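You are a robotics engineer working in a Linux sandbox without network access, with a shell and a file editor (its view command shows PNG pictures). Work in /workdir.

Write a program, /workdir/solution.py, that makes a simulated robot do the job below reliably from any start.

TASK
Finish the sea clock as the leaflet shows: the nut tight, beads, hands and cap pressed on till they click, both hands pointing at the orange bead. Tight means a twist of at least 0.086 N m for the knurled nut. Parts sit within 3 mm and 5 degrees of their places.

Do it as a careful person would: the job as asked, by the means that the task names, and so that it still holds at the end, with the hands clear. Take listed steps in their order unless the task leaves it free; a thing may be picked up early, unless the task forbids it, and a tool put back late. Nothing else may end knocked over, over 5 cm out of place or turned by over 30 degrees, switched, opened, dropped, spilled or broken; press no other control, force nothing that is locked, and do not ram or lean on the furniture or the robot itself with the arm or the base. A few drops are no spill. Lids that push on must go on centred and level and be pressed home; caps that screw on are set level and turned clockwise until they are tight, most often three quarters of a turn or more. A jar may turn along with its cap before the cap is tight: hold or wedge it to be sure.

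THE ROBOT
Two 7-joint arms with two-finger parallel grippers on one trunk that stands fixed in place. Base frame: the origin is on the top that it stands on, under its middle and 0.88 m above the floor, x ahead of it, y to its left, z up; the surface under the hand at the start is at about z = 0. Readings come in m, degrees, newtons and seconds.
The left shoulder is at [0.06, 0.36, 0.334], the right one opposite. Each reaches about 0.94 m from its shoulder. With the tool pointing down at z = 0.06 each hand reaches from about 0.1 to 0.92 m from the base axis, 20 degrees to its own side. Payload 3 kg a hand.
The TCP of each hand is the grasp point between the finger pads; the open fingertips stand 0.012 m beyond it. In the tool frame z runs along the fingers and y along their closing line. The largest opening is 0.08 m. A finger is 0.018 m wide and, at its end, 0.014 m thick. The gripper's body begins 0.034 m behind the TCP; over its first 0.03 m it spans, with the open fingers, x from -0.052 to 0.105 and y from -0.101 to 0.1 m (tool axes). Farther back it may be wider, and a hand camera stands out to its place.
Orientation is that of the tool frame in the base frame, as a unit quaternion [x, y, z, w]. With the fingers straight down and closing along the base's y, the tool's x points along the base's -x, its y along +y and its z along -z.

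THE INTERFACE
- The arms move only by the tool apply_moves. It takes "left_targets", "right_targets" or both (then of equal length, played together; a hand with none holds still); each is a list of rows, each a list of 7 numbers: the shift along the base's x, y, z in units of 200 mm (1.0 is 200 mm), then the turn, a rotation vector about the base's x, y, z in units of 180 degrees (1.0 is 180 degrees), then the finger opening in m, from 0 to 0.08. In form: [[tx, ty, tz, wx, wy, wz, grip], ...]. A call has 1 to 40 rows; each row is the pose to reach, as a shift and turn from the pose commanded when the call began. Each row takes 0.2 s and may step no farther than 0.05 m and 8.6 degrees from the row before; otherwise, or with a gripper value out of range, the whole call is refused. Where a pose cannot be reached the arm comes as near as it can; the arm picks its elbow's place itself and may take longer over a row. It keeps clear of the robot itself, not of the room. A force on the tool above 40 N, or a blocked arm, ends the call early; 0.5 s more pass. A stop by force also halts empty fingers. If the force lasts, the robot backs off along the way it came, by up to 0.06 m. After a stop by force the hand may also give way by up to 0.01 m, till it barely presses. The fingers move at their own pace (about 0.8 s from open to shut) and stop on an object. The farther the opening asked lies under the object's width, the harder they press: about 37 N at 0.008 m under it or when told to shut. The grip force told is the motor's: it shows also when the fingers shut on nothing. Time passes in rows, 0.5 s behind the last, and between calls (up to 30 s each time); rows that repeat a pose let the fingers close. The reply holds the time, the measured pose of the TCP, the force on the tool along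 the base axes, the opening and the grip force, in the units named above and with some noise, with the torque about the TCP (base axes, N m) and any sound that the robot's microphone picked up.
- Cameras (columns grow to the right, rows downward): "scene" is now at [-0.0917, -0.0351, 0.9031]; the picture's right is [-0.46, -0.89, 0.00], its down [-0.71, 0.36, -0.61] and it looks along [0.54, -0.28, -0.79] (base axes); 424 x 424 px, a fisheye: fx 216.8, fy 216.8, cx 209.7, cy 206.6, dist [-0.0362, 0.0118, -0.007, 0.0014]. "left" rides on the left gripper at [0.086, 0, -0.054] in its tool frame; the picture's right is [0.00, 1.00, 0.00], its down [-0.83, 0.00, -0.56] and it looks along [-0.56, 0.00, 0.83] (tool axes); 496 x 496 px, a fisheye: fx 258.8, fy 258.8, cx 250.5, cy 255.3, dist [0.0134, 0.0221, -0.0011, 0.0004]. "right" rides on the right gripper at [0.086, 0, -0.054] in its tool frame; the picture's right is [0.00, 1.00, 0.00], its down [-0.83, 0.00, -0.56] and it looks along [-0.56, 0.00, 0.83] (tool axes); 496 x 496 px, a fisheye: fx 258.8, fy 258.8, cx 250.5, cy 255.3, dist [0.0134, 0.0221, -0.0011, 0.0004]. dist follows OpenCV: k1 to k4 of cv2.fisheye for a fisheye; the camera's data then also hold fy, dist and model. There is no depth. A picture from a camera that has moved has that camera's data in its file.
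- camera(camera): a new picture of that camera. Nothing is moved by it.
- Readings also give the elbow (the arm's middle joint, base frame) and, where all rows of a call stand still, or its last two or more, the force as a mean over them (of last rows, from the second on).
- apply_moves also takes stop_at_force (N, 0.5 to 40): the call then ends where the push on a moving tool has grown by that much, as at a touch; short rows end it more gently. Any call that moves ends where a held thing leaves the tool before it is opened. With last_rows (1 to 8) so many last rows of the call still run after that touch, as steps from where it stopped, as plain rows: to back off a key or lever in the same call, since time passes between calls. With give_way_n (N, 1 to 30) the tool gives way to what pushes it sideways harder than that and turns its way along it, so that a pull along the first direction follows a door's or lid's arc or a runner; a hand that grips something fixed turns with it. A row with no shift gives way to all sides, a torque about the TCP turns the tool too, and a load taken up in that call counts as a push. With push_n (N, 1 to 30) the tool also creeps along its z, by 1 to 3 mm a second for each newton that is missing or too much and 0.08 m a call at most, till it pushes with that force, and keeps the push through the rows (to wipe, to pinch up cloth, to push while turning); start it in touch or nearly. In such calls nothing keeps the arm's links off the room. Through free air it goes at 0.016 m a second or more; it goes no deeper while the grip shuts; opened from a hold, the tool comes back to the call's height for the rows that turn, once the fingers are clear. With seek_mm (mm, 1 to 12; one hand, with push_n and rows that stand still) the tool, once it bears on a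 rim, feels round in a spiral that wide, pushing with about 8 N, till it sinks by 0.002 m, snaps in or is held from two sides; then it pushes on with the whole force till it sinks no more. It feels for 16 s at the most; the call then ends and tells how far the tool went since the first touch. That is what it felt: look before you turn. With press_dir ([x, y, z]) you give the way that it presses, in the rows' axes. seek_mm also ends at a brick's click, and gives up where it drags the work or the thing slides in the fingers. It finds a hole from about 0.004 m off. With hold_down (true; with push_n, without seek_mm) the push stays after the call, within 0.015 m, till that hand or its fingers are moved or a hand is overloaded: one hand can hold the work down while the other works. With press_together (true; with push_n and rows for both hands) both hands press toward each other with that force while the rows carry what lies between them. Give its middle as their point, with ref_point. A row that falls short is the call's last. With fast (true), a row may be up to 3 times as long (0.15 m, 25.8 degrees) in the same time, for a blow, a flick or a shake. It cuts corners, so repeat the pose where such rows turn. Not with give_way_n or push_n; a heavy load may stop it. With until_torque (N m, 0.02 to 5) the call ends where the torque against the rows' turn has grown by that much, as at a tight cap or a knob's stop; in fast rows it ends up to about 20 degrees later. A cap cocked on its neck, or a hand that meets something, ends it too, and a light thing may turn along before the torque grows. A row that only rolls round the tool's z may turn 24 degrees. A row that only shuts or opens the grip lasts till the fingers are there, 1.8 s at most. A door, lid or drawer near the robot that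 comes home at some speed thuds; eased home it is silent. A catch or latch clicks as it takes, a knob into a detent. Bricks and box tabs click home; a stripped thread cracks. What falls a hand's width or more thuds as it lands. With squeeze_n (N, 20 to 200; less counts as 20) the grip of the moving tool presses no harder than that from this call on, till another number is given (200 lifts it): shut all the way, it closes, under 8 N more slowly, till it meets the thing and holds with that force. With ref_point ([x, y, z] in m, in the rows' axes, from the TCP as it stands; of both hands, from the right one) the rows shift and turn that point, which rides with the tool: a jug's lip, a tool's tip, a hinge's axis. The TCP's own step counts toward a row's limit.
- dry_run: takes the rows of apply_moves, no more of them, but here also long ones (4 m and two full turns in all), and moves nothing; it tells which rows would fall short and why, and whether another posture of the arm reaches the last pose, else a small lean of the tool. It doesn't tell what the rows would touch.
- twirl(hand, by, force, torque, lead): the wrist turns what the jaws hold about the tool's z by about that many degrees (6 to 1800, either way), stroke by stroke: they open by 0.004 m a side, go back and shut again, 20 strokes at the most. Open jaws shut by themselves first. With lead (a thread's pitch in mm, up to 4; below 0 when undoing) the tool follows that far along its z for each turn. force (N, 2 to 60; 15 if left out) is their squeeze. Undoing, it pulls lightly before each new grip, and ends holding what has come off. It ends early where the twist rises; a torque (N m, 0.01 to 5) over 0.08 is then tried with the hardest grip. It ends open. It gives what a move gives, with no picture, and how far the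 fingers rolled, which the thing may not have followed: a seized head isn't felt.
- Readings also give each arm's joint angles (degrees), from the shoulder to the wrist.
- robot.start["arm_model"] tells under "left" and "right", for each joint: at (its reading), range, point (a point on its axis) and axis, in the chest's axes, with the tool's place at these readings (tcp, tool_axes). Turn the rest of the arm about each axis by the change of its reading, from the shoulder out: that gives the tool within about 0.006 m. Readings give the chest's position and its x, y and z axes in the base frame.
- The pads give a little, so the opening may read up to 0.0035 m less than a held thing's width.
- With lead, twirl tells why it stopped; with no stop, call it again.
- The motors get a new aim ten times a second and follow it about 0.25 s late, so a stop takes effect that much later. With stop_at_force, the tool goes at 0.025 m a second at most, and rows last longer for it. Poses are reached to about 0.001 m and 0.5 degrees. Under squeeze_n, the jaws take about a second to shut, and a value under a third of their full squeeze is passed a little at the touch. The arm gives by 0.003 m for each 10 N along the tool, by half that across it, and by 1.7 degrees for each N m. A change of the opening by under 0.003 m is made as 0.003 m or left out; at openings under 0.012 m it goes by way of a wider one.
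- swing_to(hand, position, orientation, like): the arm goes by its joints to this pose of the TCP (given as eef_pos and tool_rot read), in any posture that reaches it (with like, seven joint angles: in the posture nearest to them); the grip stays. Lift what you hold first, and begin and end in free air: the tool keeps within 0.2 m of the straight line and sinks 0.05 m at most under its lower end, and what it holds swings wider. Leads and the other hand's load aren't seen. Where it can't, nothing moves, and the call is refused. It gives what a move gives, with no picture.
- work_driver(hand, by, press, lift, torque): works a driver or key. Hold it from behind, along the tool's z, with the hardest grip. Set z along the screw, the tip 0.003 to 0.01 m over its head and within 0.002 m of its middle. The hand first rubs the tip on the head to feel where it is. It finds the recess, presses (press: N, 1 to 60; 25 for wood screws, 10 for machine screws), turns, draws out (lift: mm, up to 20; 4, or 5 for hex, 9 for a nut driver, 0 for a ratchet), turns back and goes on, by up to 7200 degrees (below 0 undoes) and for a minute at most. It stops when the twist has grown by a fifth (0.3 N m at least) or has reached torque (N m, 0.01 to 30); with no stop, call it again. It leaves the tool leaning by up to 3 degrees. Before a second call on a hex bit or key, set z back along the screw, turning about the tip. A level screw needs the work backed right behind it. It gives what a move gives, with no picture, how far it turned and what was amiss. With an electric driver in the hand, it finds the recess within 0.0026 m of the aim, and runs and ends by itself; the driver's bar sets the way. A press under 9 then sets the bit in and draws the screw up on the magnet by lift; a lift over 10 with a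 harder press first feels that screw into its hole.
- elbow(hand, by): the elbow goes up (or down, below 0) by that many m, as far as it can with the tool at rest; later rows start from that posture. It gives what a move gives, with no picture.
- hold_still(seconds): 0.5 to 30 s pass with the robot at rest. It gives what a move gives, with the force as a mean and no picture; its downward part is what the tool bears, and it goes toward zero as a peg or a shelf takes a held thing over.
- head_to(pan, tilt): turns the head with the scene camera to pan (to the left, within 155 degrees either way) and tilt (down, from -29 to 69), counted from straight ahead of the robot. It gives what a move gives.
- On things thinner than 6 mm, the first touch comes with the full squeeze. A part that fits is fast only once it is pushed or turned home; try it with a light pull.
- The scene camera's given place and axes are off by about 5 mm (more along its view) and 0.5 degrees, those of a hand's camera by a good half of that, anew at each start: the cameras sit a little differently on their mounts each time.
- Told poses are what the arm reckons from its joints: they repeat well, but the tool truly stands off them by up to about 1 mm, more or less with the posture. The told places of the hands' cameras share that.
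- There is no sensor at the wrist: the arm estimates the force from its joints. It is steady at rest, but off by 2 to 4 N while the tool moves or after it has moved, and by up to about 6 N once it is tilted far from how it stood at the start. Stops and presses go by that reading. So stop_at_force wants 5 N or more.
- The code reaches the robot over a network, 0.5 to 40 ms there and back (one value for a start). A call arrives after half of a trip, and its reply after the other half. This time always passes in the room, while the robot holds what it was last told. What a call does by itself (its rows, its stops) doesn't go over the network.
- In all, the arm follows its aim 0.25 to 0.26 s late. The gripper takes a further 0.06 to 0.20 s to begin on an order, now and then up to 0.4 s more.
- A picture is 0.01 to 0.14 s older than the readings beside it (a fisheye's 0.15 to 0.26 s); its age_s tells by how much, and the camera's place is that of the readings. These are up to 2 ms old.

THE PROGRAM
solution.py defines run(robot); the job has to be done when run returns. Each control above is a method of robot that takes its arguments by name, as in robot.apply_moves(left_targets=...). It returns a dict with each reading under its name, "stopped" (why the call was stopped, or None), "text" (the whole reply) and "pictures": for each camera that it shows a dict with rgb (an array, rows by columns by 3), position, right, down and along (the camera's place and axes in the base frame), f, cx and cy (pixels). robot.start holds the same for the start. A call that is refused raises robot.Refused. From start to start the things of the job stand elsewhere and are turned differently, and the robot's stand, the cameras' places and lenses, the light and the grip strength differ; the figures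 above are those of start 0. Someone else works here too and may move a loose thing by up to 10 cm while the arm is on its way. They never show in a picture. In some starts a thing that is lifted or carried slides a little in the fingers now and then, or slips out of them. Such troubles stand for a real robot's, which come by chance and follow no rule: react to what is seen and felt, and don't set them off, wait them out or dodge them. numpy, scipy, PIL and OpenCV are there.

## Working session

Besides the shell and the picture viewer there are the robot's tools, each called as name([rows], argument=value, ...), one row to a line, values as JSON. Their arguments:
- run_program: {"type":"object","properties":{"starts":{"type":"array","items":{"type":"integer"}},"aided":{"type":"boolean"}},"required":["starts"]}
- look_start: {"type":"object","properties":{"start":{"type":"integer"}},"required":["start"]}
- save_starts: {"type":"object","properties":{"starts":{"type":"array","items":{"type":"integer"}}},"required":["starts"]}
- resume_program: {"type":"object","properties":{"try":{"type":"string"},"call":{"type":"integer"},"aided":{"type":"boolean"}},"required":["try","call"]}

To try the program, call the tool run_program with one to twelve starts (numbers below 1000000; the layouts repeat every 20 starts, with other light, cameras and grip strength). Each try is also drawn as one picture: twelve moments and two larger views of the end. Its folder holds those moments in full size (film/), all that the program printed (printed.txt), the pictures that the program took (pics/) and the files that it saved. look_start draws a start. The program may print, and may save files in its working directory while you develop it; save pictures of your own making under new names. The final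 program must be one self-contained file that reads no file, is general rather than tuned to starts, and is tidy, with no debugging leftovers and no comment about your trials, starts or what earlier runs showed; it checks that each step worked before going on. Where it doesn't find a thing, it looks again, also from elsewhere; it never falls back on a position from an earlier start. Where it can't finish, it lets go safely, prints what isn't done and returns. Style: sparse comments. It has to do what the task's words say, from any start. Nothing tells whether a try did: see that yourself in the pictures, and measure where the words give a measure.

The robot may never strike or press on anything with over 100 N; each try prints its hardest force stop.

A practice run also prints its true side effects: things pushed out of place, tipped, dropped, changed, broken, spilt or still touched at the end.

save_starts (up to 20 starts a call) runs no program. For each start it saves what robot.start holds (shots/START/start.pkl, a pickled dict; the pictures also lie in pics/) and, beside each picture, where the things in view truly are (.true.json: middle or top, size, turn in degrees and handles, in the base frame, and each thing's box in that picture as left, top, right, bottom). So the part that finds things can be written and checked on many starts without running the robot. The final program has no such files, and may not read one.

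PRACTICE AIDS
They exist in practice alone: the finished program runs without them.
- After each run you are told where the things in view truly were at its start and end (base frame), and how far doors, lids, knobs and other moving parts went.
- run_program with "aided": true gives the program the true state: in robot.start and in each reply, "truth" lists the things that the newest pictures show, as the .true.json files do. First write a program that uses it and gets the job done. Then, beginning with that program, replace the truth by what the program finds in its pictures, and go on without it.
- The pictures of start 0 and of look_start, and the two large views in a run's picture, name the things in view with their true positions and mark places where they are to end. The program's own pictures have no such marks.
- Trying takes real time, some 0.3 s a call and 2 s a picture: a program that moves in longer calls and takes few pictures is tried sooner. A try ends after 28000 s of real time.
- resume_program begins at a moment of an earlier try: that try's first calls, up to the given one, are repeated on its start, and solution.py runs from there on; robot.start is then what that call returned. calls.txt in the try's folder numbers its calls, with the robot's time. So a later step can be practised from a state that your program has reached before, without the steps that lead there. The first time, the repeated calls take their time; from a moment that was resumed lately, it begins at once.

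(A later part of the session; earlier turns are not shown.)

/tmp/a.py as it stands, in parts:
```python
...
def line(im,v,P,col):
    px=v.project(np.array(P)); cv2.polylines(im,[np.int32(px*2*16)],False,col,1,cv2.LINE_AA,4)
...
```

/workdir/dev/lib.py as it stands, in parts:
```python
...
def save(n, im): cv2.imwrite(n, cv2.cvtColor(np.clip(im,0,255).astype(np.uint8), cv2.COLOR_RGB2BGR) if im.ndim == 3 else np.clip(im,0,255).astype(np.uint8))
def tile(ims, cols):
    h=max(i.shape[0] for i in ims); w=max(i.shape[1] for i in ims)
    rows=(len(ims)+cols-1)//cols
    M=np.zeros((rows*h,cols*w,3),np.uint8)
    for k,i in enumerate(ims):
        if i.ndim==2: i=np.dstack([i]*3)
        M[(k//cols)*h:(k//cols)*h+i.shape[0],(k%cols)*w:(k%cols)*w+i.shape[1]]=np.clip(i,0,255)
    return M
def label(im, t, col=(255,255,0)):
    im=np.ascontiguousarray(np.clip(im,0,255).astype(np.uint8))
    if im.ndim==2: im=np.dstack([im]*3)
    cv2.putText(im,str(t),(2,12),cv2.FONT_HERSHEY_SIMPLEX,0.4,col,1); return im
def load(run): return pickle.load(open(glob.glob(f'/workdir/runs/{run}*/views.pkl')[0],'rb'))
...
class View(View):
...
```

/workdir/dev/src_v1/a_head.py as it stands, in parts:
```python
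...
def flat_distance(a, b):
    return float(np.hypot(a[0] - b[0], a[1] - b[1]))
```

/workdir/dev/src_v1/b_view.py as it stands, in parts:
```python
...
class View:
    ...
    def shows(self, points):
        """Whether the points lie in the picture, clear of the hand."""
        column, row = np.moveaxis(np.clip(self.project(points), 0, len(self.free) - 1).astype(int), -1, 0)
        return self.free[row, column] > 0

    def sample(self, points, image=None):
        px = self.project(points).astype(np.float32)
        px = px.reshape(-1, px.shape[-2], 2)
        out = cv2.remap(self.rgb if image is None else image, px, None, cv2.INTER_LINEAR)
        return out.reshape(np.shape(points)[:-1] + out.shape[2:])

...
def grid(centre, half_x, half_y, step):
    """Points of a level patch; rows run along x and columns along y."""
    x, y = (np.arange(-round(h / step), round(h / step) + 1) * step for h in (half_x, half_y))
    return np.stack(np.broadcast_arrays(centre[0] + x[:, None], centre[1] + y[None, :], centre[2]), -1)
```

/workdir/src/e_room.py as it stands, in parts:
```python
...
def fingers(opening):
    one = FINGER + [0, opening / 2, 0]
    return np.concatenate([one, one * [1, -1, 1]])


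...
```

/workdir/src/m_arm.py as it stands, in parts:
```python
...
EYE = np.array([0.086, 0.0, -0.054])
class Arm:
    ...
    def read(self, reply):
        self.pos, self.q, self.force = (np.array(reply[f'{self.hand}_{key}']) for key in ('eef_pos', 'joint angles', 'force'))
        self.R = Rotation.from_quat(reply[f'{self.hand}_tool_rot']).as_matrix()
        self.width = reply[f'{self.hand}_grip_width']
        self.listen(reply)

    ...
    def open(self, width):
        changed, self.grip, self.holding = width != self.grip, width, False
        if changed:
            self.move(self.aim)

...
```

View /workdir/runs/062_start412/film.png

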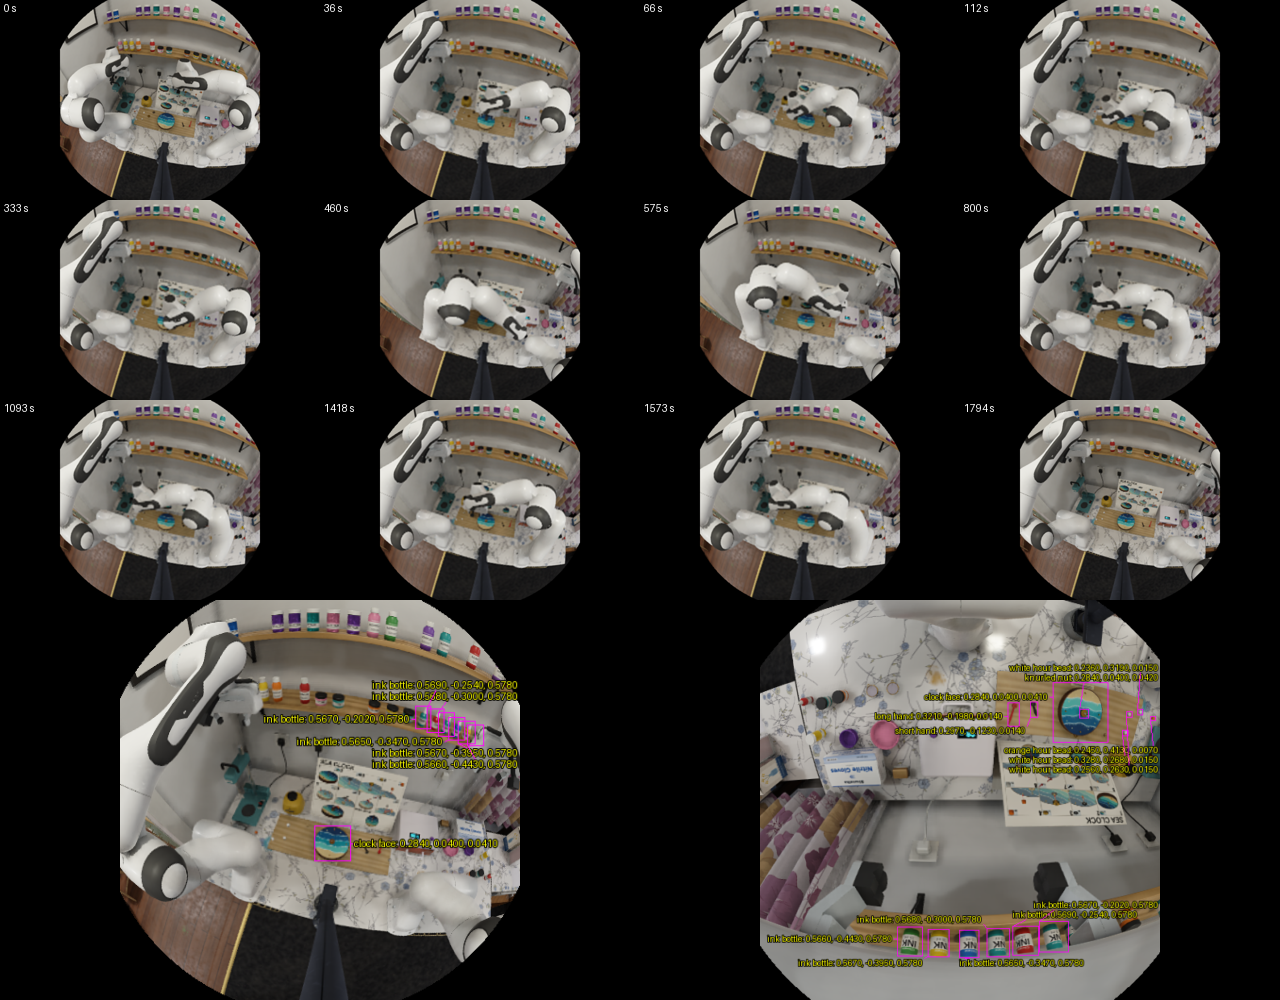

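```bash
cd /workdir; cat >> dev/lib.py <<'E'

def raw_views(run, lo=0, hi=10**9, mounts={}):
    """Views from a pics folder alone."""
    import json
    d=glob.glob(f'/workdir/runs/{run}')[0]; out=[]
    for f in sorted(glob.glob(d+'/pics/*.json'),key=lambda f:int(os.path.basename(f).split('_')[0])):
        n,h=os.path.basename(f)[:-5].split('_'); n=int(n)
        if h=='scene' or 'true' in h or not lo<=n<=hi: continue
        out.append((n,h,f))
    return out
def raw_view(item, mount=np.zeros(7), width=0.08):
    import json
    n,h,f=item; p=json.load(open(f)); p['rgb']=cv2.imread(f[:-4]+'png')[...,::-1]
    C=np.column_stack([p['right'],p['down'],p['along']]); R=C@np.array([[0,1,0],[-.8273,0,-.5617],[-.5617,0,.8273]]); tcp=np.array(p['position'])-R@EYE
    v=View(p,mount,np.split(tcp+fingers(width)@R.T,2)); v.n,v.hand,v.tcp,v.tool=n,h,tcp,R; return v
def ortho(v,centre,hx,hy,step=0.0005):
    return v.sample(grid(np.array(centre,float),hx,hy,step))[::-1,::-1]
E
python3 - <<'E'
exec(open('dev/lib.py').read())
import json
L=raw_views('062_start412'); p=np.array([0.245,0.413,0.007]); print(len(L))
c=[]
for it in L:
    j=json.load(open(it[2])); e=np.array(j['position']); c.append((flat_distance(e,p),it[0],it,e))
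c.sort(key=lambda x:x[0]); seen=[];ims=[]
for d,n,it,e in c:
    if n>230 and all(np.linalg.norm(e-s)>0.03 for s in seen):
        seen.append(e); v=raw_view(it); print(n,it[1],e,v.shows(p[None]))
        ims.append(label(ortho(v,[0.29,0.43,0.0],0.16,0.12,0.0006),f'{n}'))
        if len(ims)==4: break
save('/tmp/a.png',tile(ims,4))
E
```

```text
337
791 right [0.2753 0.3695 0.1686] [ True]
391 right [0.2063 0.3695 0.1684] [ True]
1050 right [0.1839 0.3221 0.195 ] [ True]
465 right [0.3456 0.3696 0.1692] [ True]
```

View /tmp/a.png

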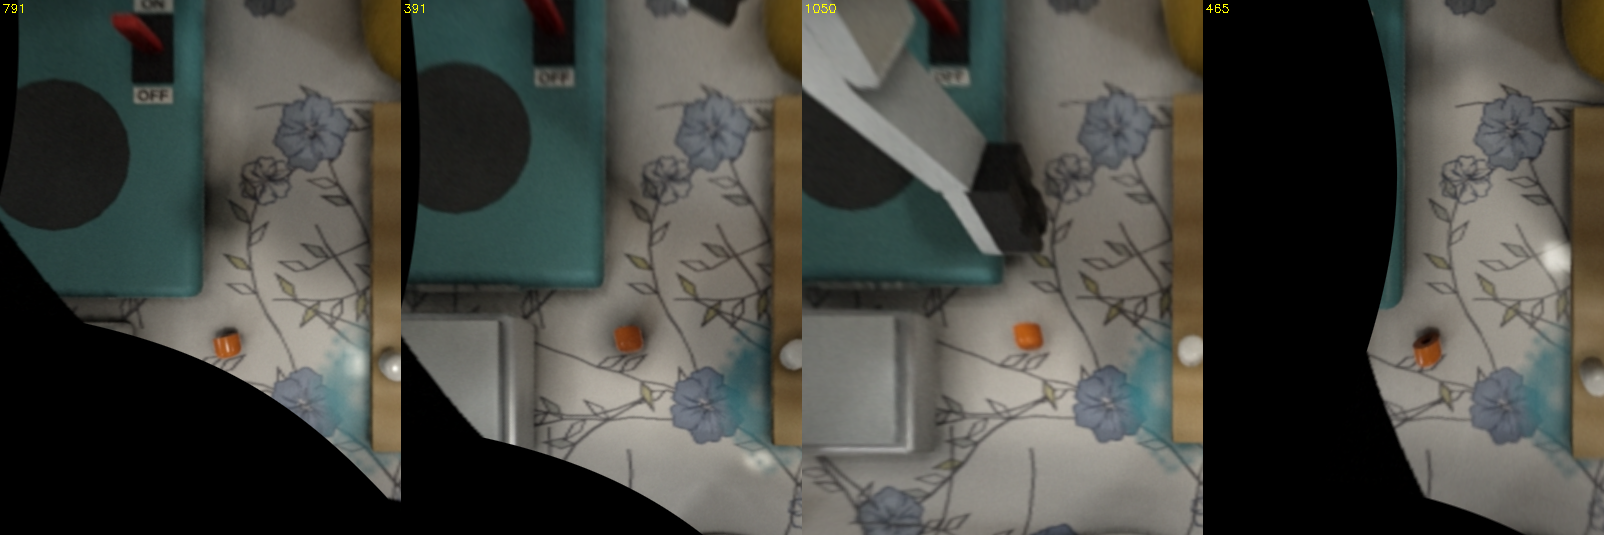

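```bash
cd /workdir; python3 - <<'E'
exec(open('dev/lib.py').read())
import json,re
SH={9:-0.05,10:0.3,17:0.05,3:0.05,12:0.05}
ims=[]
for s in range(20):
    runs=[r for r in sorted(glob.glob('runs/0[4-6]*_start*')) if int(re.search(r'start(\d+)',r)[1])%20==s and len(os.listdir(r+'/pics'))>60]
    sh=SH.get(s,0); best=None
    for r in runs[-3:]:
        for it in raw_views(os.path.basename(r),1,400):
            j=json.load(open(it[2])); e=np.array(j['position'])
            if flat_distance(e,[0.22,0.33+sh])<0.14 and e[2]>0.15:
                v=raw_view(it); cov=v.shows(grid(np.array([0.29,0.4+sh,0]),0.2,0.14,0.02)).mean()-0.8*flat_distance(e,[0.25,0.36+sh])
                if best is None or cov>best[0]: best=(cov,v)
    if best is None: ims.append(np.zeros((401,281,3))); continue
    im=np.ascontiguousarray(np.clip(ortho(best[1],[0.29,0.4+sh,0.0],0.2,0.14,0.001)*1.2,0,255).astype(np.uint8))
    for y in (0.38,0.42): cv2.line(im,(int((0.54-y)*1000),0),(int((0.54-y)*1000),400),(255,0,255),1)
    for x in (0.275,): cv2.line(im,(0,int((0.49-x)*1000)),(280,int((0.49-x)*1000)),(255,0,255),1)
    ims.append(label(im,f'{s} eye {best[1].eye[0]:.2f} {best[1].eye[1]-sh:.2f}'))
save('/tmp/a.png',tile(ims,7))
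E
```

```text
Traceback (most recent call last):
  File "<stdin>", line 6, in <module>
FileNotFoundError: [Errno 2] No such file or directory: 'runs/052_start0/pics'
```

View /tmp/a.png

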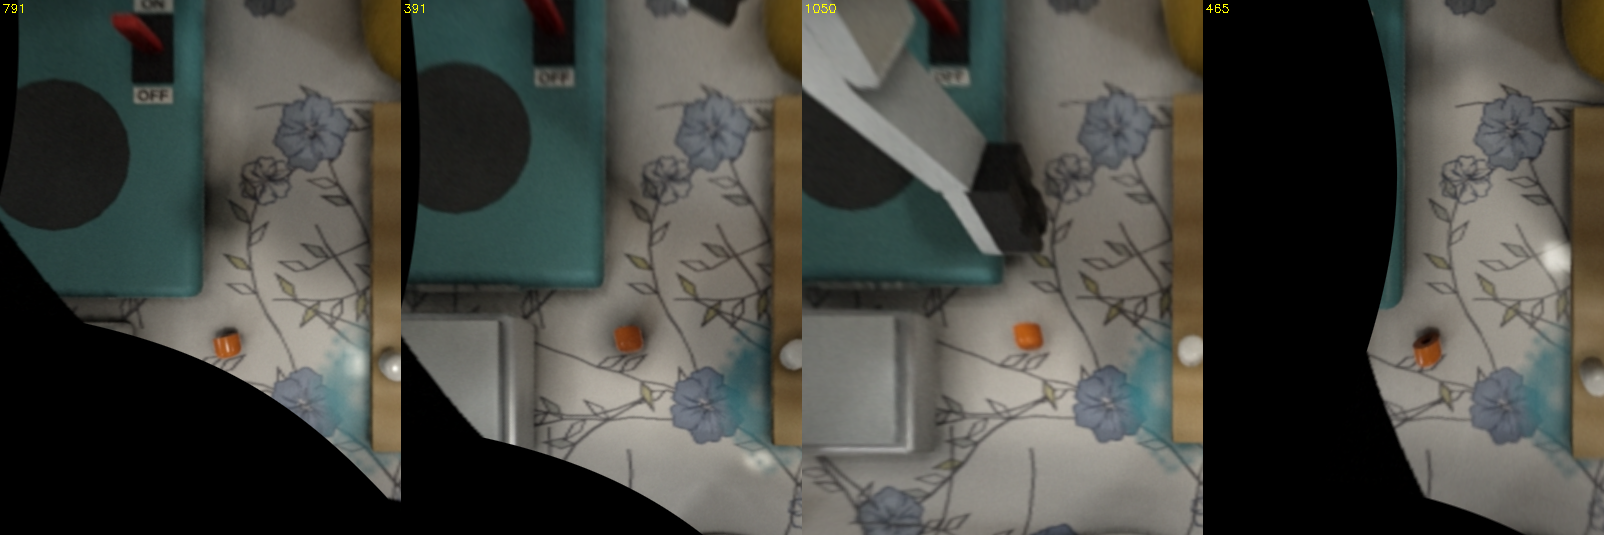

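```bash
cd /workdir; cat > dev/ends.py <<'E'
exec(open('dev/lib.py').read())
import json,re
SH={9:-0.05,10:0.3,17:0.05,3:0.05,12:0.05}
side=int(sys.argv[1]); ims=[]
for s in range(20):
    runs=[r for r in sorted(glob.glob('runs/0[4-6]*_start*')) if int(re.search(r'start(\d+)',r)[1])%20==s and len(glob.glob(r+'/pics/*'))>60]
    sh=SH.get(s,0); best=None; cy=0.4*side-0.02*(side<0)+sh
    for r in runs[-3:]:
        for it in raw_views(os.path.basename(r),1,400):
            j=json.load(open(it[2])); e=np.array(j['position'])
            if flat_distance(e,[0.22,cy-0.07*side])<0.14 and e[2]>0.15:
                v=raw_view(it); cov=v.shows(grid(np.array([0.29,cy,0]),0.2,0.14,0.02)).mean()-0.8*flat_distance(e,[0.25,cy-0.04*side])
                if best is None or cov>best[0]: best=(cov,v)
    if best is None: ims.append(np.zeros((401,241,3))); continue
    im=np.ascontiguousarray(np.clip(ortho(best[1],[0.29,cy,0.0],0.2,0.12,0.001)*1.2,0,255).astype(np.uint8))
    for y in ((0.38,0.42) if side>0 else (-0.305,-0.36)): c=int((cy-sh+0.12-y)*1000); cv2.line(im,(c,0),(c,400),(255,0,255),1)
    for x in ((0.275,) if side>0 else (0.32,0.28)): cv2.line(im,(0,int((0.49-x)*1000)),(280,int((0.49-x)*1000)),(255,0,255),1)
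    ims.append(label(im,f'{s} eye {best[1].eye[0]:.2f} {best[1].eye[1]-sh:.2f}'))
save(sys.argv[2],tile(ims,7))
E
python3 dev/ends.py 1 /tmp/a.png; python3 dev/ends.py -1 /tmp/b.png
```

```text
(no output)
```

View /tmp/a.png

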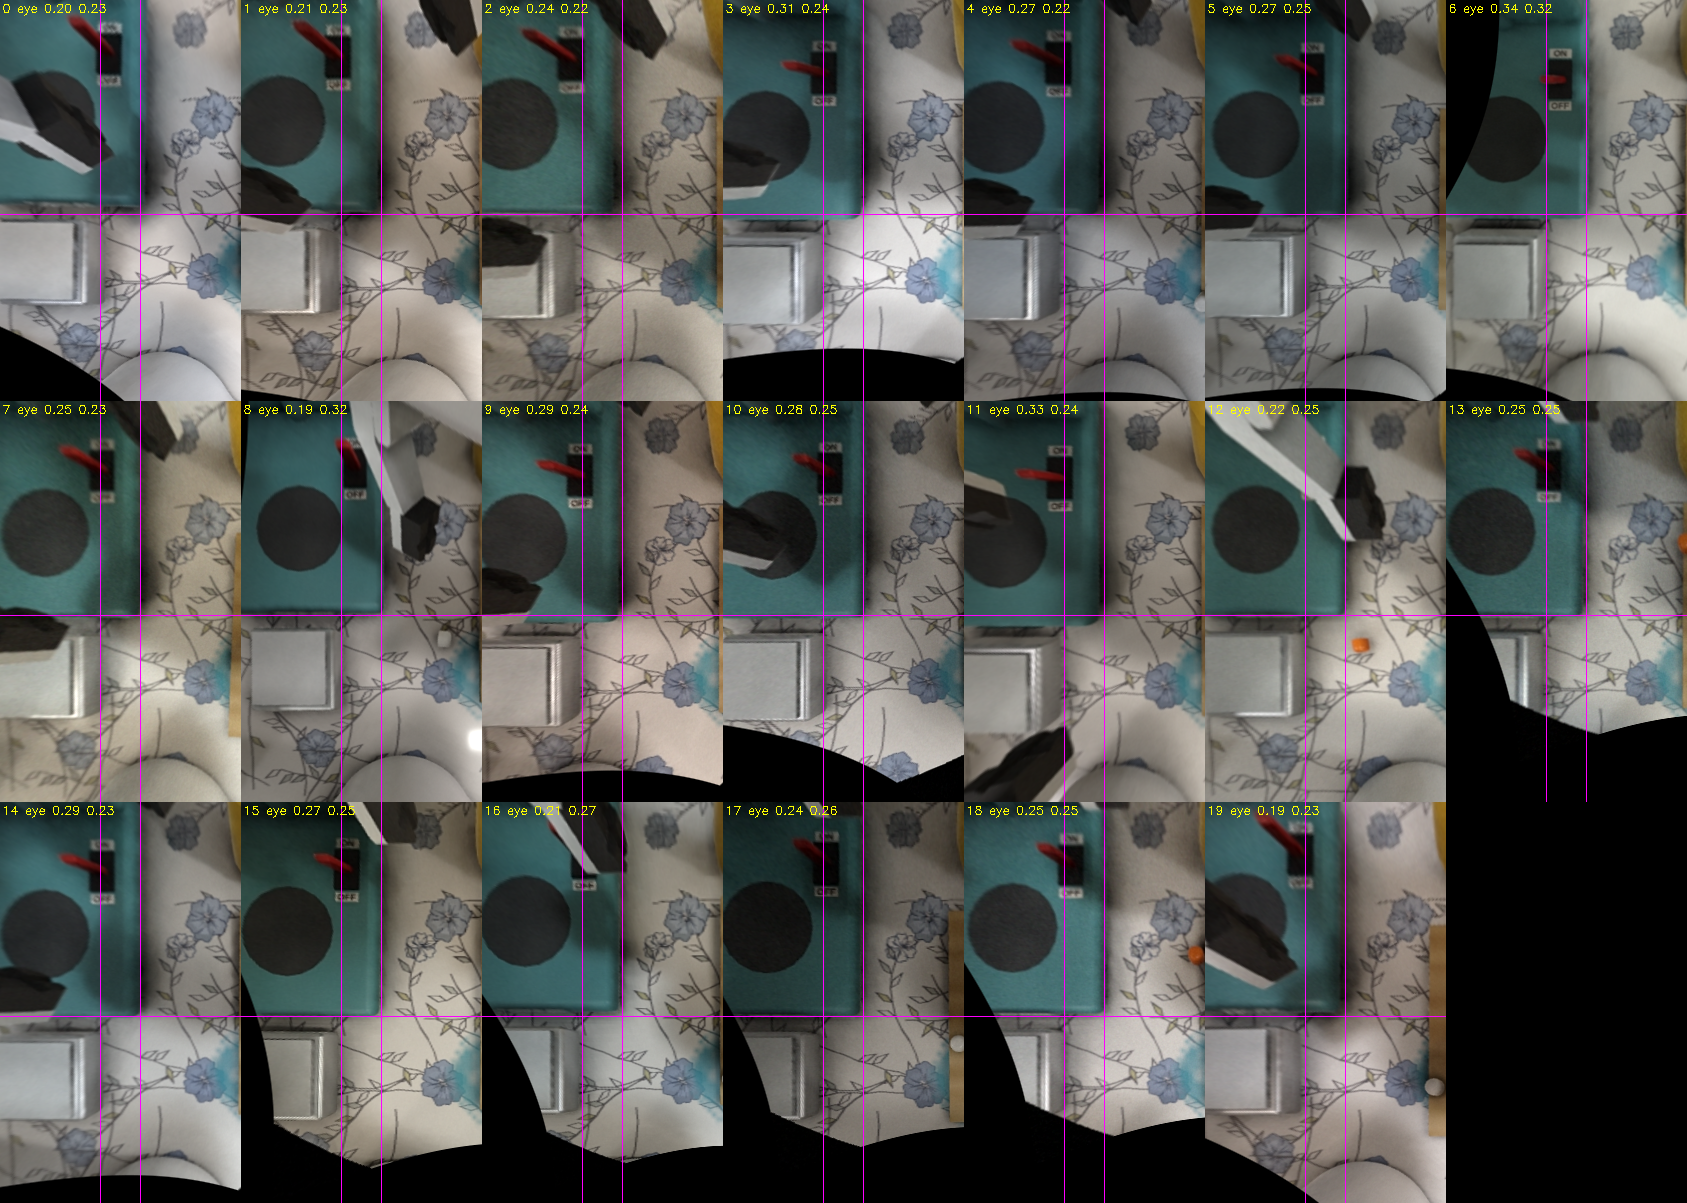

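View /tmp/b.png

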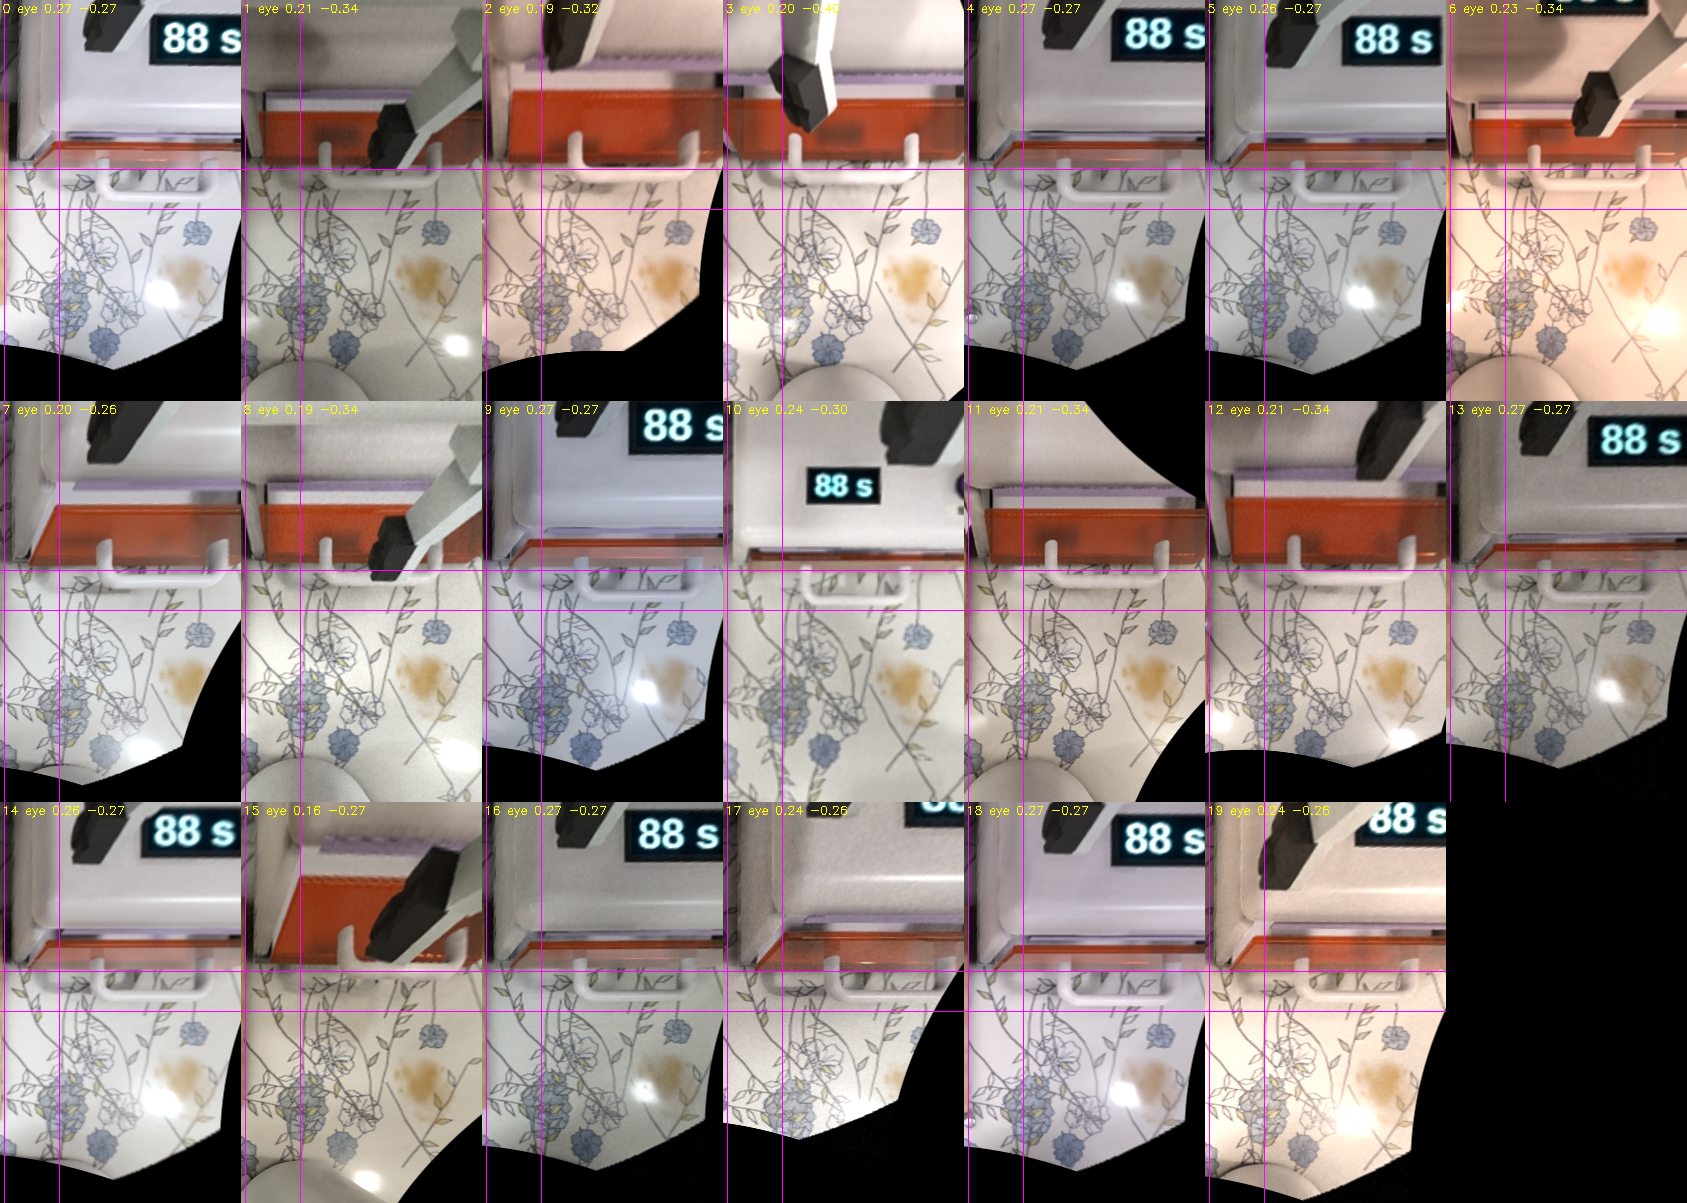

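```bash
cd /workdir; cat src/f_parts.py | head -120; ls dev; sed -n 1,200p src/d_clock.py | grep -n "class Clock" -A14
```

```text
class Kind:
    """A sort of round part, by its profile; a mirror-like one shows its colour only where it reflects the ceiling."""

    def __init__(self, name, colour, radius, height, shoulder=0.0, blade=0.0, mirror=False):
        self.name, self.colour, self.radius, self.height = name, colour, radius, height
        self.domed, self.blade, self.mirror = shoulder > 0, blade, mirror
        arc = np.linspace(0, np.pi / 2, 7)
        self.r = np.r_[radius, radius, radius - shoulder * (1 - np.cos(arc))]
        self.h = np.r_[-height / 2, -height / 2, height / 2 - shoulder * (1 - np.sin(arc))]
        self.slope = np.r_[-np.pi / 2, 0, arc]

    def outline(self, axis, sight, across):
        """Points round the part's picture, as complex numbers."""
        side = unit(np.cross(axis, sight + 1e-6))
        turns = np.linspace(0, 2 * np.pi, 48, endpoint=False)[:, None, None]
        radial = np.cos(turns) * side + np.sin(turns) * np.cross(axis, side)
        points = self.r[:, None] * radial + self.h[:, None] * axis
        if self.mirror:
            normals = np.cos(self.slope)[:, None] * radial + np.sin(self.slope)[:, None] * axis
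            facing = normals @ sight
            points = points[(facing < 0) & (sight[2] - 2 * facing * normals[..., 2] > -0.2)]
        z = (points @ across / (1 + points @ sight / 0.16)).ravel()
        hull = cv2.convexHull(np.float32(np.c_[z.real, z.imag] * 1e3), returnPoints=False).ravel()
        z = z[np.r_[hull, hull[0]]]
        run = np.r_[0, np.cumsum(np.abs(np.diff(z)))]
        return np.interp(np.linspace(0, run[-1], 48, endpoint=False), run, z)

    def depth(self, axes):
        """How far the part's middle stands over what it lies on."""
        up = np.asarray(axes)[..., 2:]
        return (self.r * np.sqrt(np.clip(1 - up ** 2, 0, 1)) - self.h * up).max(-1)


WASHER = Kind('washer', 'black', 0.0112, 0.003)
NUT = Kind('nut', 'brass', 0.0121, 0.009)
ORANGE = Kind('orange bead', 'orange', 0.0079, 0.0124, shoulder=0.003)
WHITE = Kind('white bead', 'pale', 0.0075, 0.0124, shoulder=0.003)
SHORT = Kind('short hand', 'black', 0.0076, 0.009, blade=0.046)
LONG = Kind('long hand', 'red', 0.0076, 0.009, blade=0.07)
CAP = Kind('cap', 'pale', 0.0066, 0.012, shoulder=0.003, mirror=True)
BLADE_DROP = 0.0035


class Patch:
    """What a view shows round a point, redrawn square to the line of sight, to be matched with a part along some axes."""
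    STEP = 0.0003

    def __init__(self, view, kind, axes, centre, half):
        self.kind, self.axes, self.centre, self.sight = kind, axes, centre, unit(centre - view.eye)
        self.range = np.linalg.norm(centre - view.eye)
        self.margin = 1.4 * self.range / view.f[0]
        right = unit(np.cross(self.sight, view.R[:, 1]))
        down = np.cross(self.sight, right)
        self.across = right + 1j * down
        flat = grid([0, 0, 0], half, half, self.STEP)
        points = centre + flat[..., 1:2] * right + flat[..., :1] * down
        self.rgb = view.sample(points)
        self.alike, self.light = view.sample(points, view.alike(kind.colour)), tones(blur(self.rgb, 1.2))[..., 2]
        gy, gx = np.gradient(self.light - blur(self.light, 6), self.STEP * 1000)
        self.edges = (gx + 1j * gy) ** 2 / (cv2.dilate(gx ** 2 + gy ** 2, np.ones((5, 5))) + 0.025 ** 2)
        self.outlines = np.array([kind.outline(axis, self.sight, self.across) for axis in axes])
        self.normals = 1j * np.exp(1j * np.angle(np.roll(self.outlines, 1, axis=1) - np.roll(self.outlines, -1, axis=1)))

    def at(self, image, z):
        middle = len(image) // 2
        i, j = (np.clip(np.rint(v / self.STEP).astype(int) + middle, 0, 2 * middle) for v in (z.imag, z.real))
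        return image[i, j]

    def score(self, centres, slack=1):
        """How well the colours follow the part's outline, and whether its hole and streaks are where they should be."""
        scale = self.range / (self.range + (centres - self.centre) @ self.sight)[..., None]
        middle = ((centres - self.centre) @ self.across)[..., None] * scale
        outline, normals = middle + self.outlines * scale, self.normals
        inside, outside = (self.at(self.alike, outline + s * self.margin * normals) for s in (-slack, slack))
        edges = (self.at(self.edges, outline) * normals.conj() ** 2).real
        score = (inside - outside + 0.5 * inside * outside * edges).mean(-1)
        facing, along = self.axes @ self.sight, (self.axes @ self.across)[:, None]
        spin = np.exp(1j * np.angle(along))
        if self.kind.domed:
            end = middle - np.sign(facing)[:, None] * along * self.kind.height / 2
            flanks = self.at(self.light, end + spin * [0.004j, -0.004j]).min(-1)
            hole = flanks - self.at(self.light, end + spin * [0, 0.0019j, -0.0019j]).min(-1)
            hole = np.clip(hole - 0.35, -0.1 - 0.25 * (facing > 0.7), 0.4)
            score = score + 0.5 * hole * np.sign(facing) * ramp(np.abs(facing), 0.2, 0.45)
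        if self.kind.mirror:
            core = 0.45 * outline[..., ::3] + 0.55 * outline.mean(-1, keepdims=True)
            streaks = -(self.at(self.edges, core) * spin.conj() ** 2).real.mean(-1)
            score = score + 0.45 * (streaks - 0.22) * (1 - self.axes[:, 2] ** 2)
        return score


def tilted(tilt, azimuth):
    return np.sin(np.radians(tilt)) * heading(azimuth) + np.cos(np.radians(tilt)) * UP


# On level ground a part stands, or lies on its side or its shoulder; against an edge it may lean any way.
STEADY = np.array([UP, -UP] + [tilted(t, a) for t in (90, 108) for a in range(0, 360, 15)])
ANY_WAY = np.vstack([STEADY, [tilted(t, a) for t in (25, 45, 65, 135) for a in range(0, 360, 20)]])


def fit_part(kind, views, guess, grounds, reach, axes=ANY_WAY):
    """The (score, middle, axis) that best explain the views, for a part that lies on one of the ground heights."""
    start = at_height(guess, np.mean(grounds) + kind.height / 2)
    patches = [Patch(view, kind, axes, start, reach + kind.radius + 0.006 + np.ptp(grounds) / 2) for view in views]
    places = np.concatenate([grid(at_height(guess, z), reach, reach, 0.001).reshape(-1, 3) for z in grounds])
    centres = places[:, None] + kind.depth(axes)[:, None] * UP
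    coarse = sum(patch.score(centres) for patch in patches).argmax(0)
    nudges = grid([0, 0, 0], 0.0012, 0.0012, 0.0003).reshape(-1, 1, 3)
    centres = centres[coarse, np.arange(len(axes))] + nudges
    scores = np.array([patch.score(centres) for patch in patches]) - 2e4 * (nudges ** 2).sum(-1)
    steady = np.abs(np.sin(2 * np.arccos(axes[:, 2]))) < 0.1
    total = scores.max(1).mean(0) - 0.04 * ~steady
    k = total.argmax()
    weights = np.exp(100 * (scores[..., k] - scores[..., k].max(1, keepdims=True)))
    return total[k], (weights / weights.sum(1, keepdims=True)).mean(0) @ centres[:, k], axes[k]


def fit_on_pin(kind, view, foot, rises):
ba1.py
base.py
boards.pkl
cls.py
cls2.py
ed.py
ends.py
ex1.py
ex10.py
ex11.py
ex12.py
ex13.py
ex14.py
ex15.py
ex16.py
ex17.py
ex18.py
ex19.py
ex2.py
ex20.py
ex21.py
ex22.py
ex23.py
ex24.py
ex3.py
ex36.py
ex37.py
ex4.py
ex5.py
ex6.py
ex7.py
ex8.py
ex9.py
exA.py
exB.py
final_v1.py
final_v2.py
final_v3.py
fix0_left.npy
fix0_right.npy
kin.py
lib.py
main.py
mont.py
opening.py
plantest.py
presses.py
qdev.py
reachmap.py
replay.py
scantest.py
seq.py
show.sh
snaps.py
spy.py
src_v1
stance.py
startposes.py
vis.py
woodtest.py
xarm.py
xops.py
xops2.py
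8:class Clock:
9-    """The middle of the face and the bearing of twelve o'clock."""
10-
11-    def __init__(self, centre, noon):
12-        self.centre, self.noon = np.array(centre, float), noon
13-
14-    def at(self, hour, radius):
15-        return self.centre + radius * heading(self.noon - 30 * hour)
16-
17-
18-def coolness(rgb):
19-    return (rgb[..., 1] + rgb[..., 2] - 2 * rgb[..., 0]) / (rgb.sum(-1) + 30)
20-
21-
22-def rough_noon(views, centre):
```

```bash
cd /workdir; python3 - <<'E'
exec(open('dev/lib.py').read())
import json
# close looks at the gap between shaker and stirrer, and behind the board
L=raw_views('062_start412'); ims=[]
for n in (465,):
    it=[i for i in L if i[0]==n][0]; v=raw_view(it); ims.append(v.rgb[::-1,::-1])
st=pickle.load(open('shots/229/start.pkl','rb')); ims.append(np.asarray(st['pictures']['left']['rgb'])[::-1,::-1])
st=pickle.load(open('shots/18/start.pkl','rb')); ims.append(np.asarray(st['pictures']['left']['rgb'])[::-1,::-1])
save('/tmp/a.png',tile([cv2.resize(np.float32(i),None,fx=1.15,fy=1.15) for i in ims],3))
E
```

```text
(no output)
```

View /tmp/a.png

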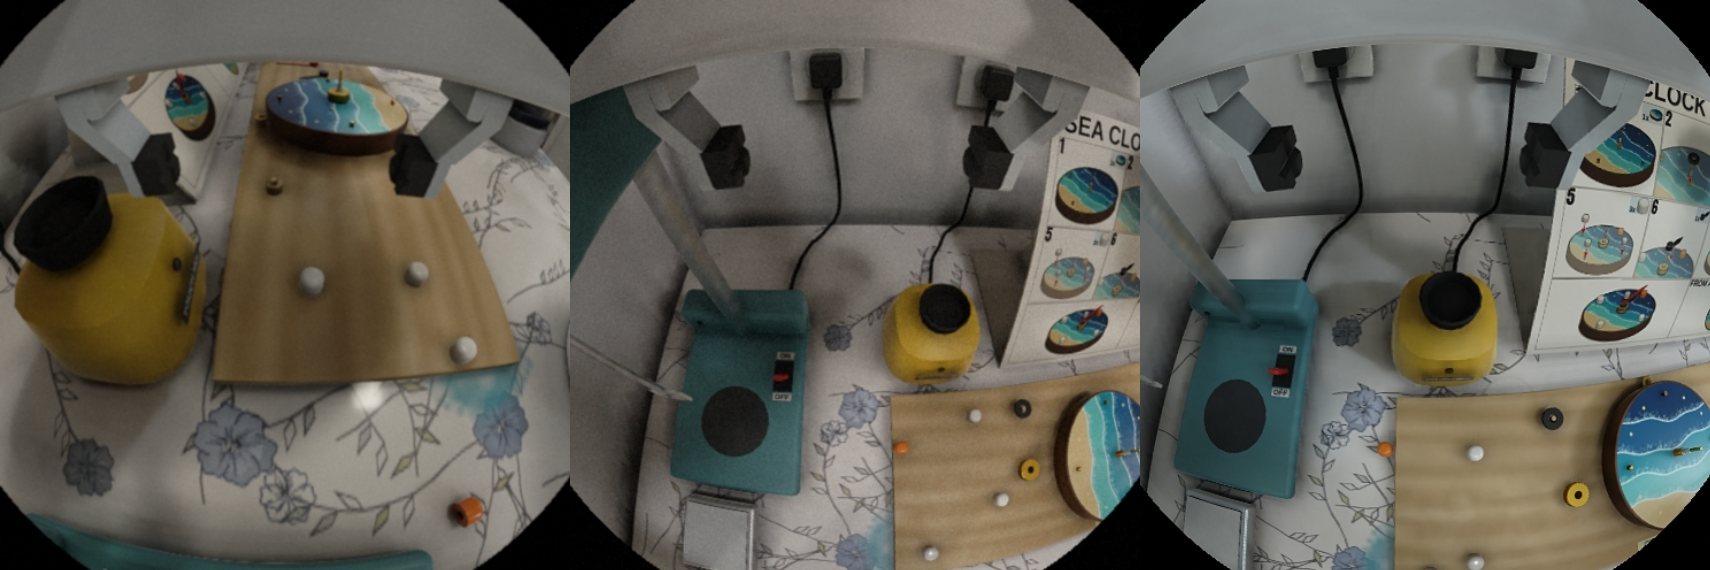

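```bash
cd /workdir; cat dev/reachmap.py; cat dev/plantest.py | head -40
```

```text
exec(open('dev/lib.py').read())
st=pickle.load(open('shots/0/start.pkl','rb'))
ch={h:Chain(st,h) for h in('left','right')}
print(ch['right'].low,ch['right'].high)
for x in np.arange(0.10,0.24,0.015):
    row=''
    for y in np.arange(-0.09,0.091,0.015):
        ok=[any(all(ch[h].inverse(np.array([x,y,z]),yaw,0) is not None for z in (0.05,0.115)) for yaw in (-90,0,90)) for h in ('right','left')]
        row+=' '+('R' if ok[0] else '.')+('L' if ok[1] else '.')
    print('%.3f'%x,row)
import json
for s in range(20):
    T={}
    for cam in ('scene','left','right'):
        for t in json.load(open(f'shots/{s}/pics/000_{cam}.true.json'))['things']:
            if t['name'] in('clock face','clock making board'): T[t['name']]=t
    c=T.get('clock face'); b=T.get('clock making board')
    print(s, c and (c['centre'],c.get('yaw',c.get('turn'))), b and b['centre'])
import sys; sys.path.insert(0,'/workdir/dev')
from lib import *
class Dummy:
    def __init__(s,start): s.start=start
def setup(s):
    import json
    start=pickle.load(open(f'/workdir/shots/{s}/start.pkl','rb')); T=start_truth(s)
    allt={t['name']:t for cam in ('scene','left','right') for t in json.load(open(f'/workdir/shots/{s}/pics/000_{cam}.true.json'))['things']}
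    c=allt['clock face']; w=[t for t in T if t['name']=='washer'][0]
    yaw=w['yaw']+90; board=Board(np.array(w['centre'])-turn(UP,yaw)@[0.069,0.135,0],yaw)
    W=Watch(Dummy(start)); W.scene=sc=Scene(board,Clock(at_height(c['centre'],FACE_Z),c['yaw']+90))
    for t in T:
        k=KIND[t['name']]; p=hub(t); g=PEG_Z if k is WASHER else float(sc.ground(p))
        if g==0 and p[2]>0.012: g=BOARD_Z
        sc.parts.append(Part(k,1,at_height(p,g+k.height/2),UP,heading(t['yaw']+90) if k.blade else None))
    return W,sc
if __name__=='__main__':
  for s in map(int,sys.argv[1:]) if sys.argv[1:] else range(20):
    W,sc=setup(s); P=Planner(W); out=[]; t0=time.time()
    for seat in SEATS:
        c=[p for p in sc.parts if p.kind is seat.kind]
        if not c: out.append('(no %s)'%seat.kind.name); sc.to_do.pop(0); continue
        part=c[0]; o=seat.kind.name[:2]+':'; sc.parts.remove(part)
        try:
            for k in range(4):
                sc.parts.append(part); plan=P.to_seat(part,seat); direct=plan is not None
                plan=plan or P.to_board(part,seat); sc.parts.remove(part)
                if not plan: raise Failed('no plan')
                W.arm=plan.arm; g=plan.grasp
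                o+='%s%d%s'%(plan.arm.hand[0],g.pose.pitch,'' if direct else '/%d>'%plan.end.pitch)
                if direct: break
                Q=g.turned(*plan.end[1:]); cc=plan.end.p+Q@(part.centre-g.pose.p)
                part=Part(part.kind,1,at_height(cc,BOARD_Z+part.kind.height/2),UP,None if part.blade is None else unit(at_height(Q@part.blade,0)))
            else: o+='LOOP'
        except Failed as e:
            o+='FAIL(%s %s)'%(str(e)[:14],np.round(sc.board.local(part.centre)*1000).astype(int).tolist()); sc.parts=[p for p in sc.parts if p is not part]
        out.append(o); sc.to_do.pop(0)
    print(s,np.round(sc.board.centre[:2]*1000),round(sc.board.yaw),' '.join(out),'%.0fs'%(time.time()-t0),flush=True)
```

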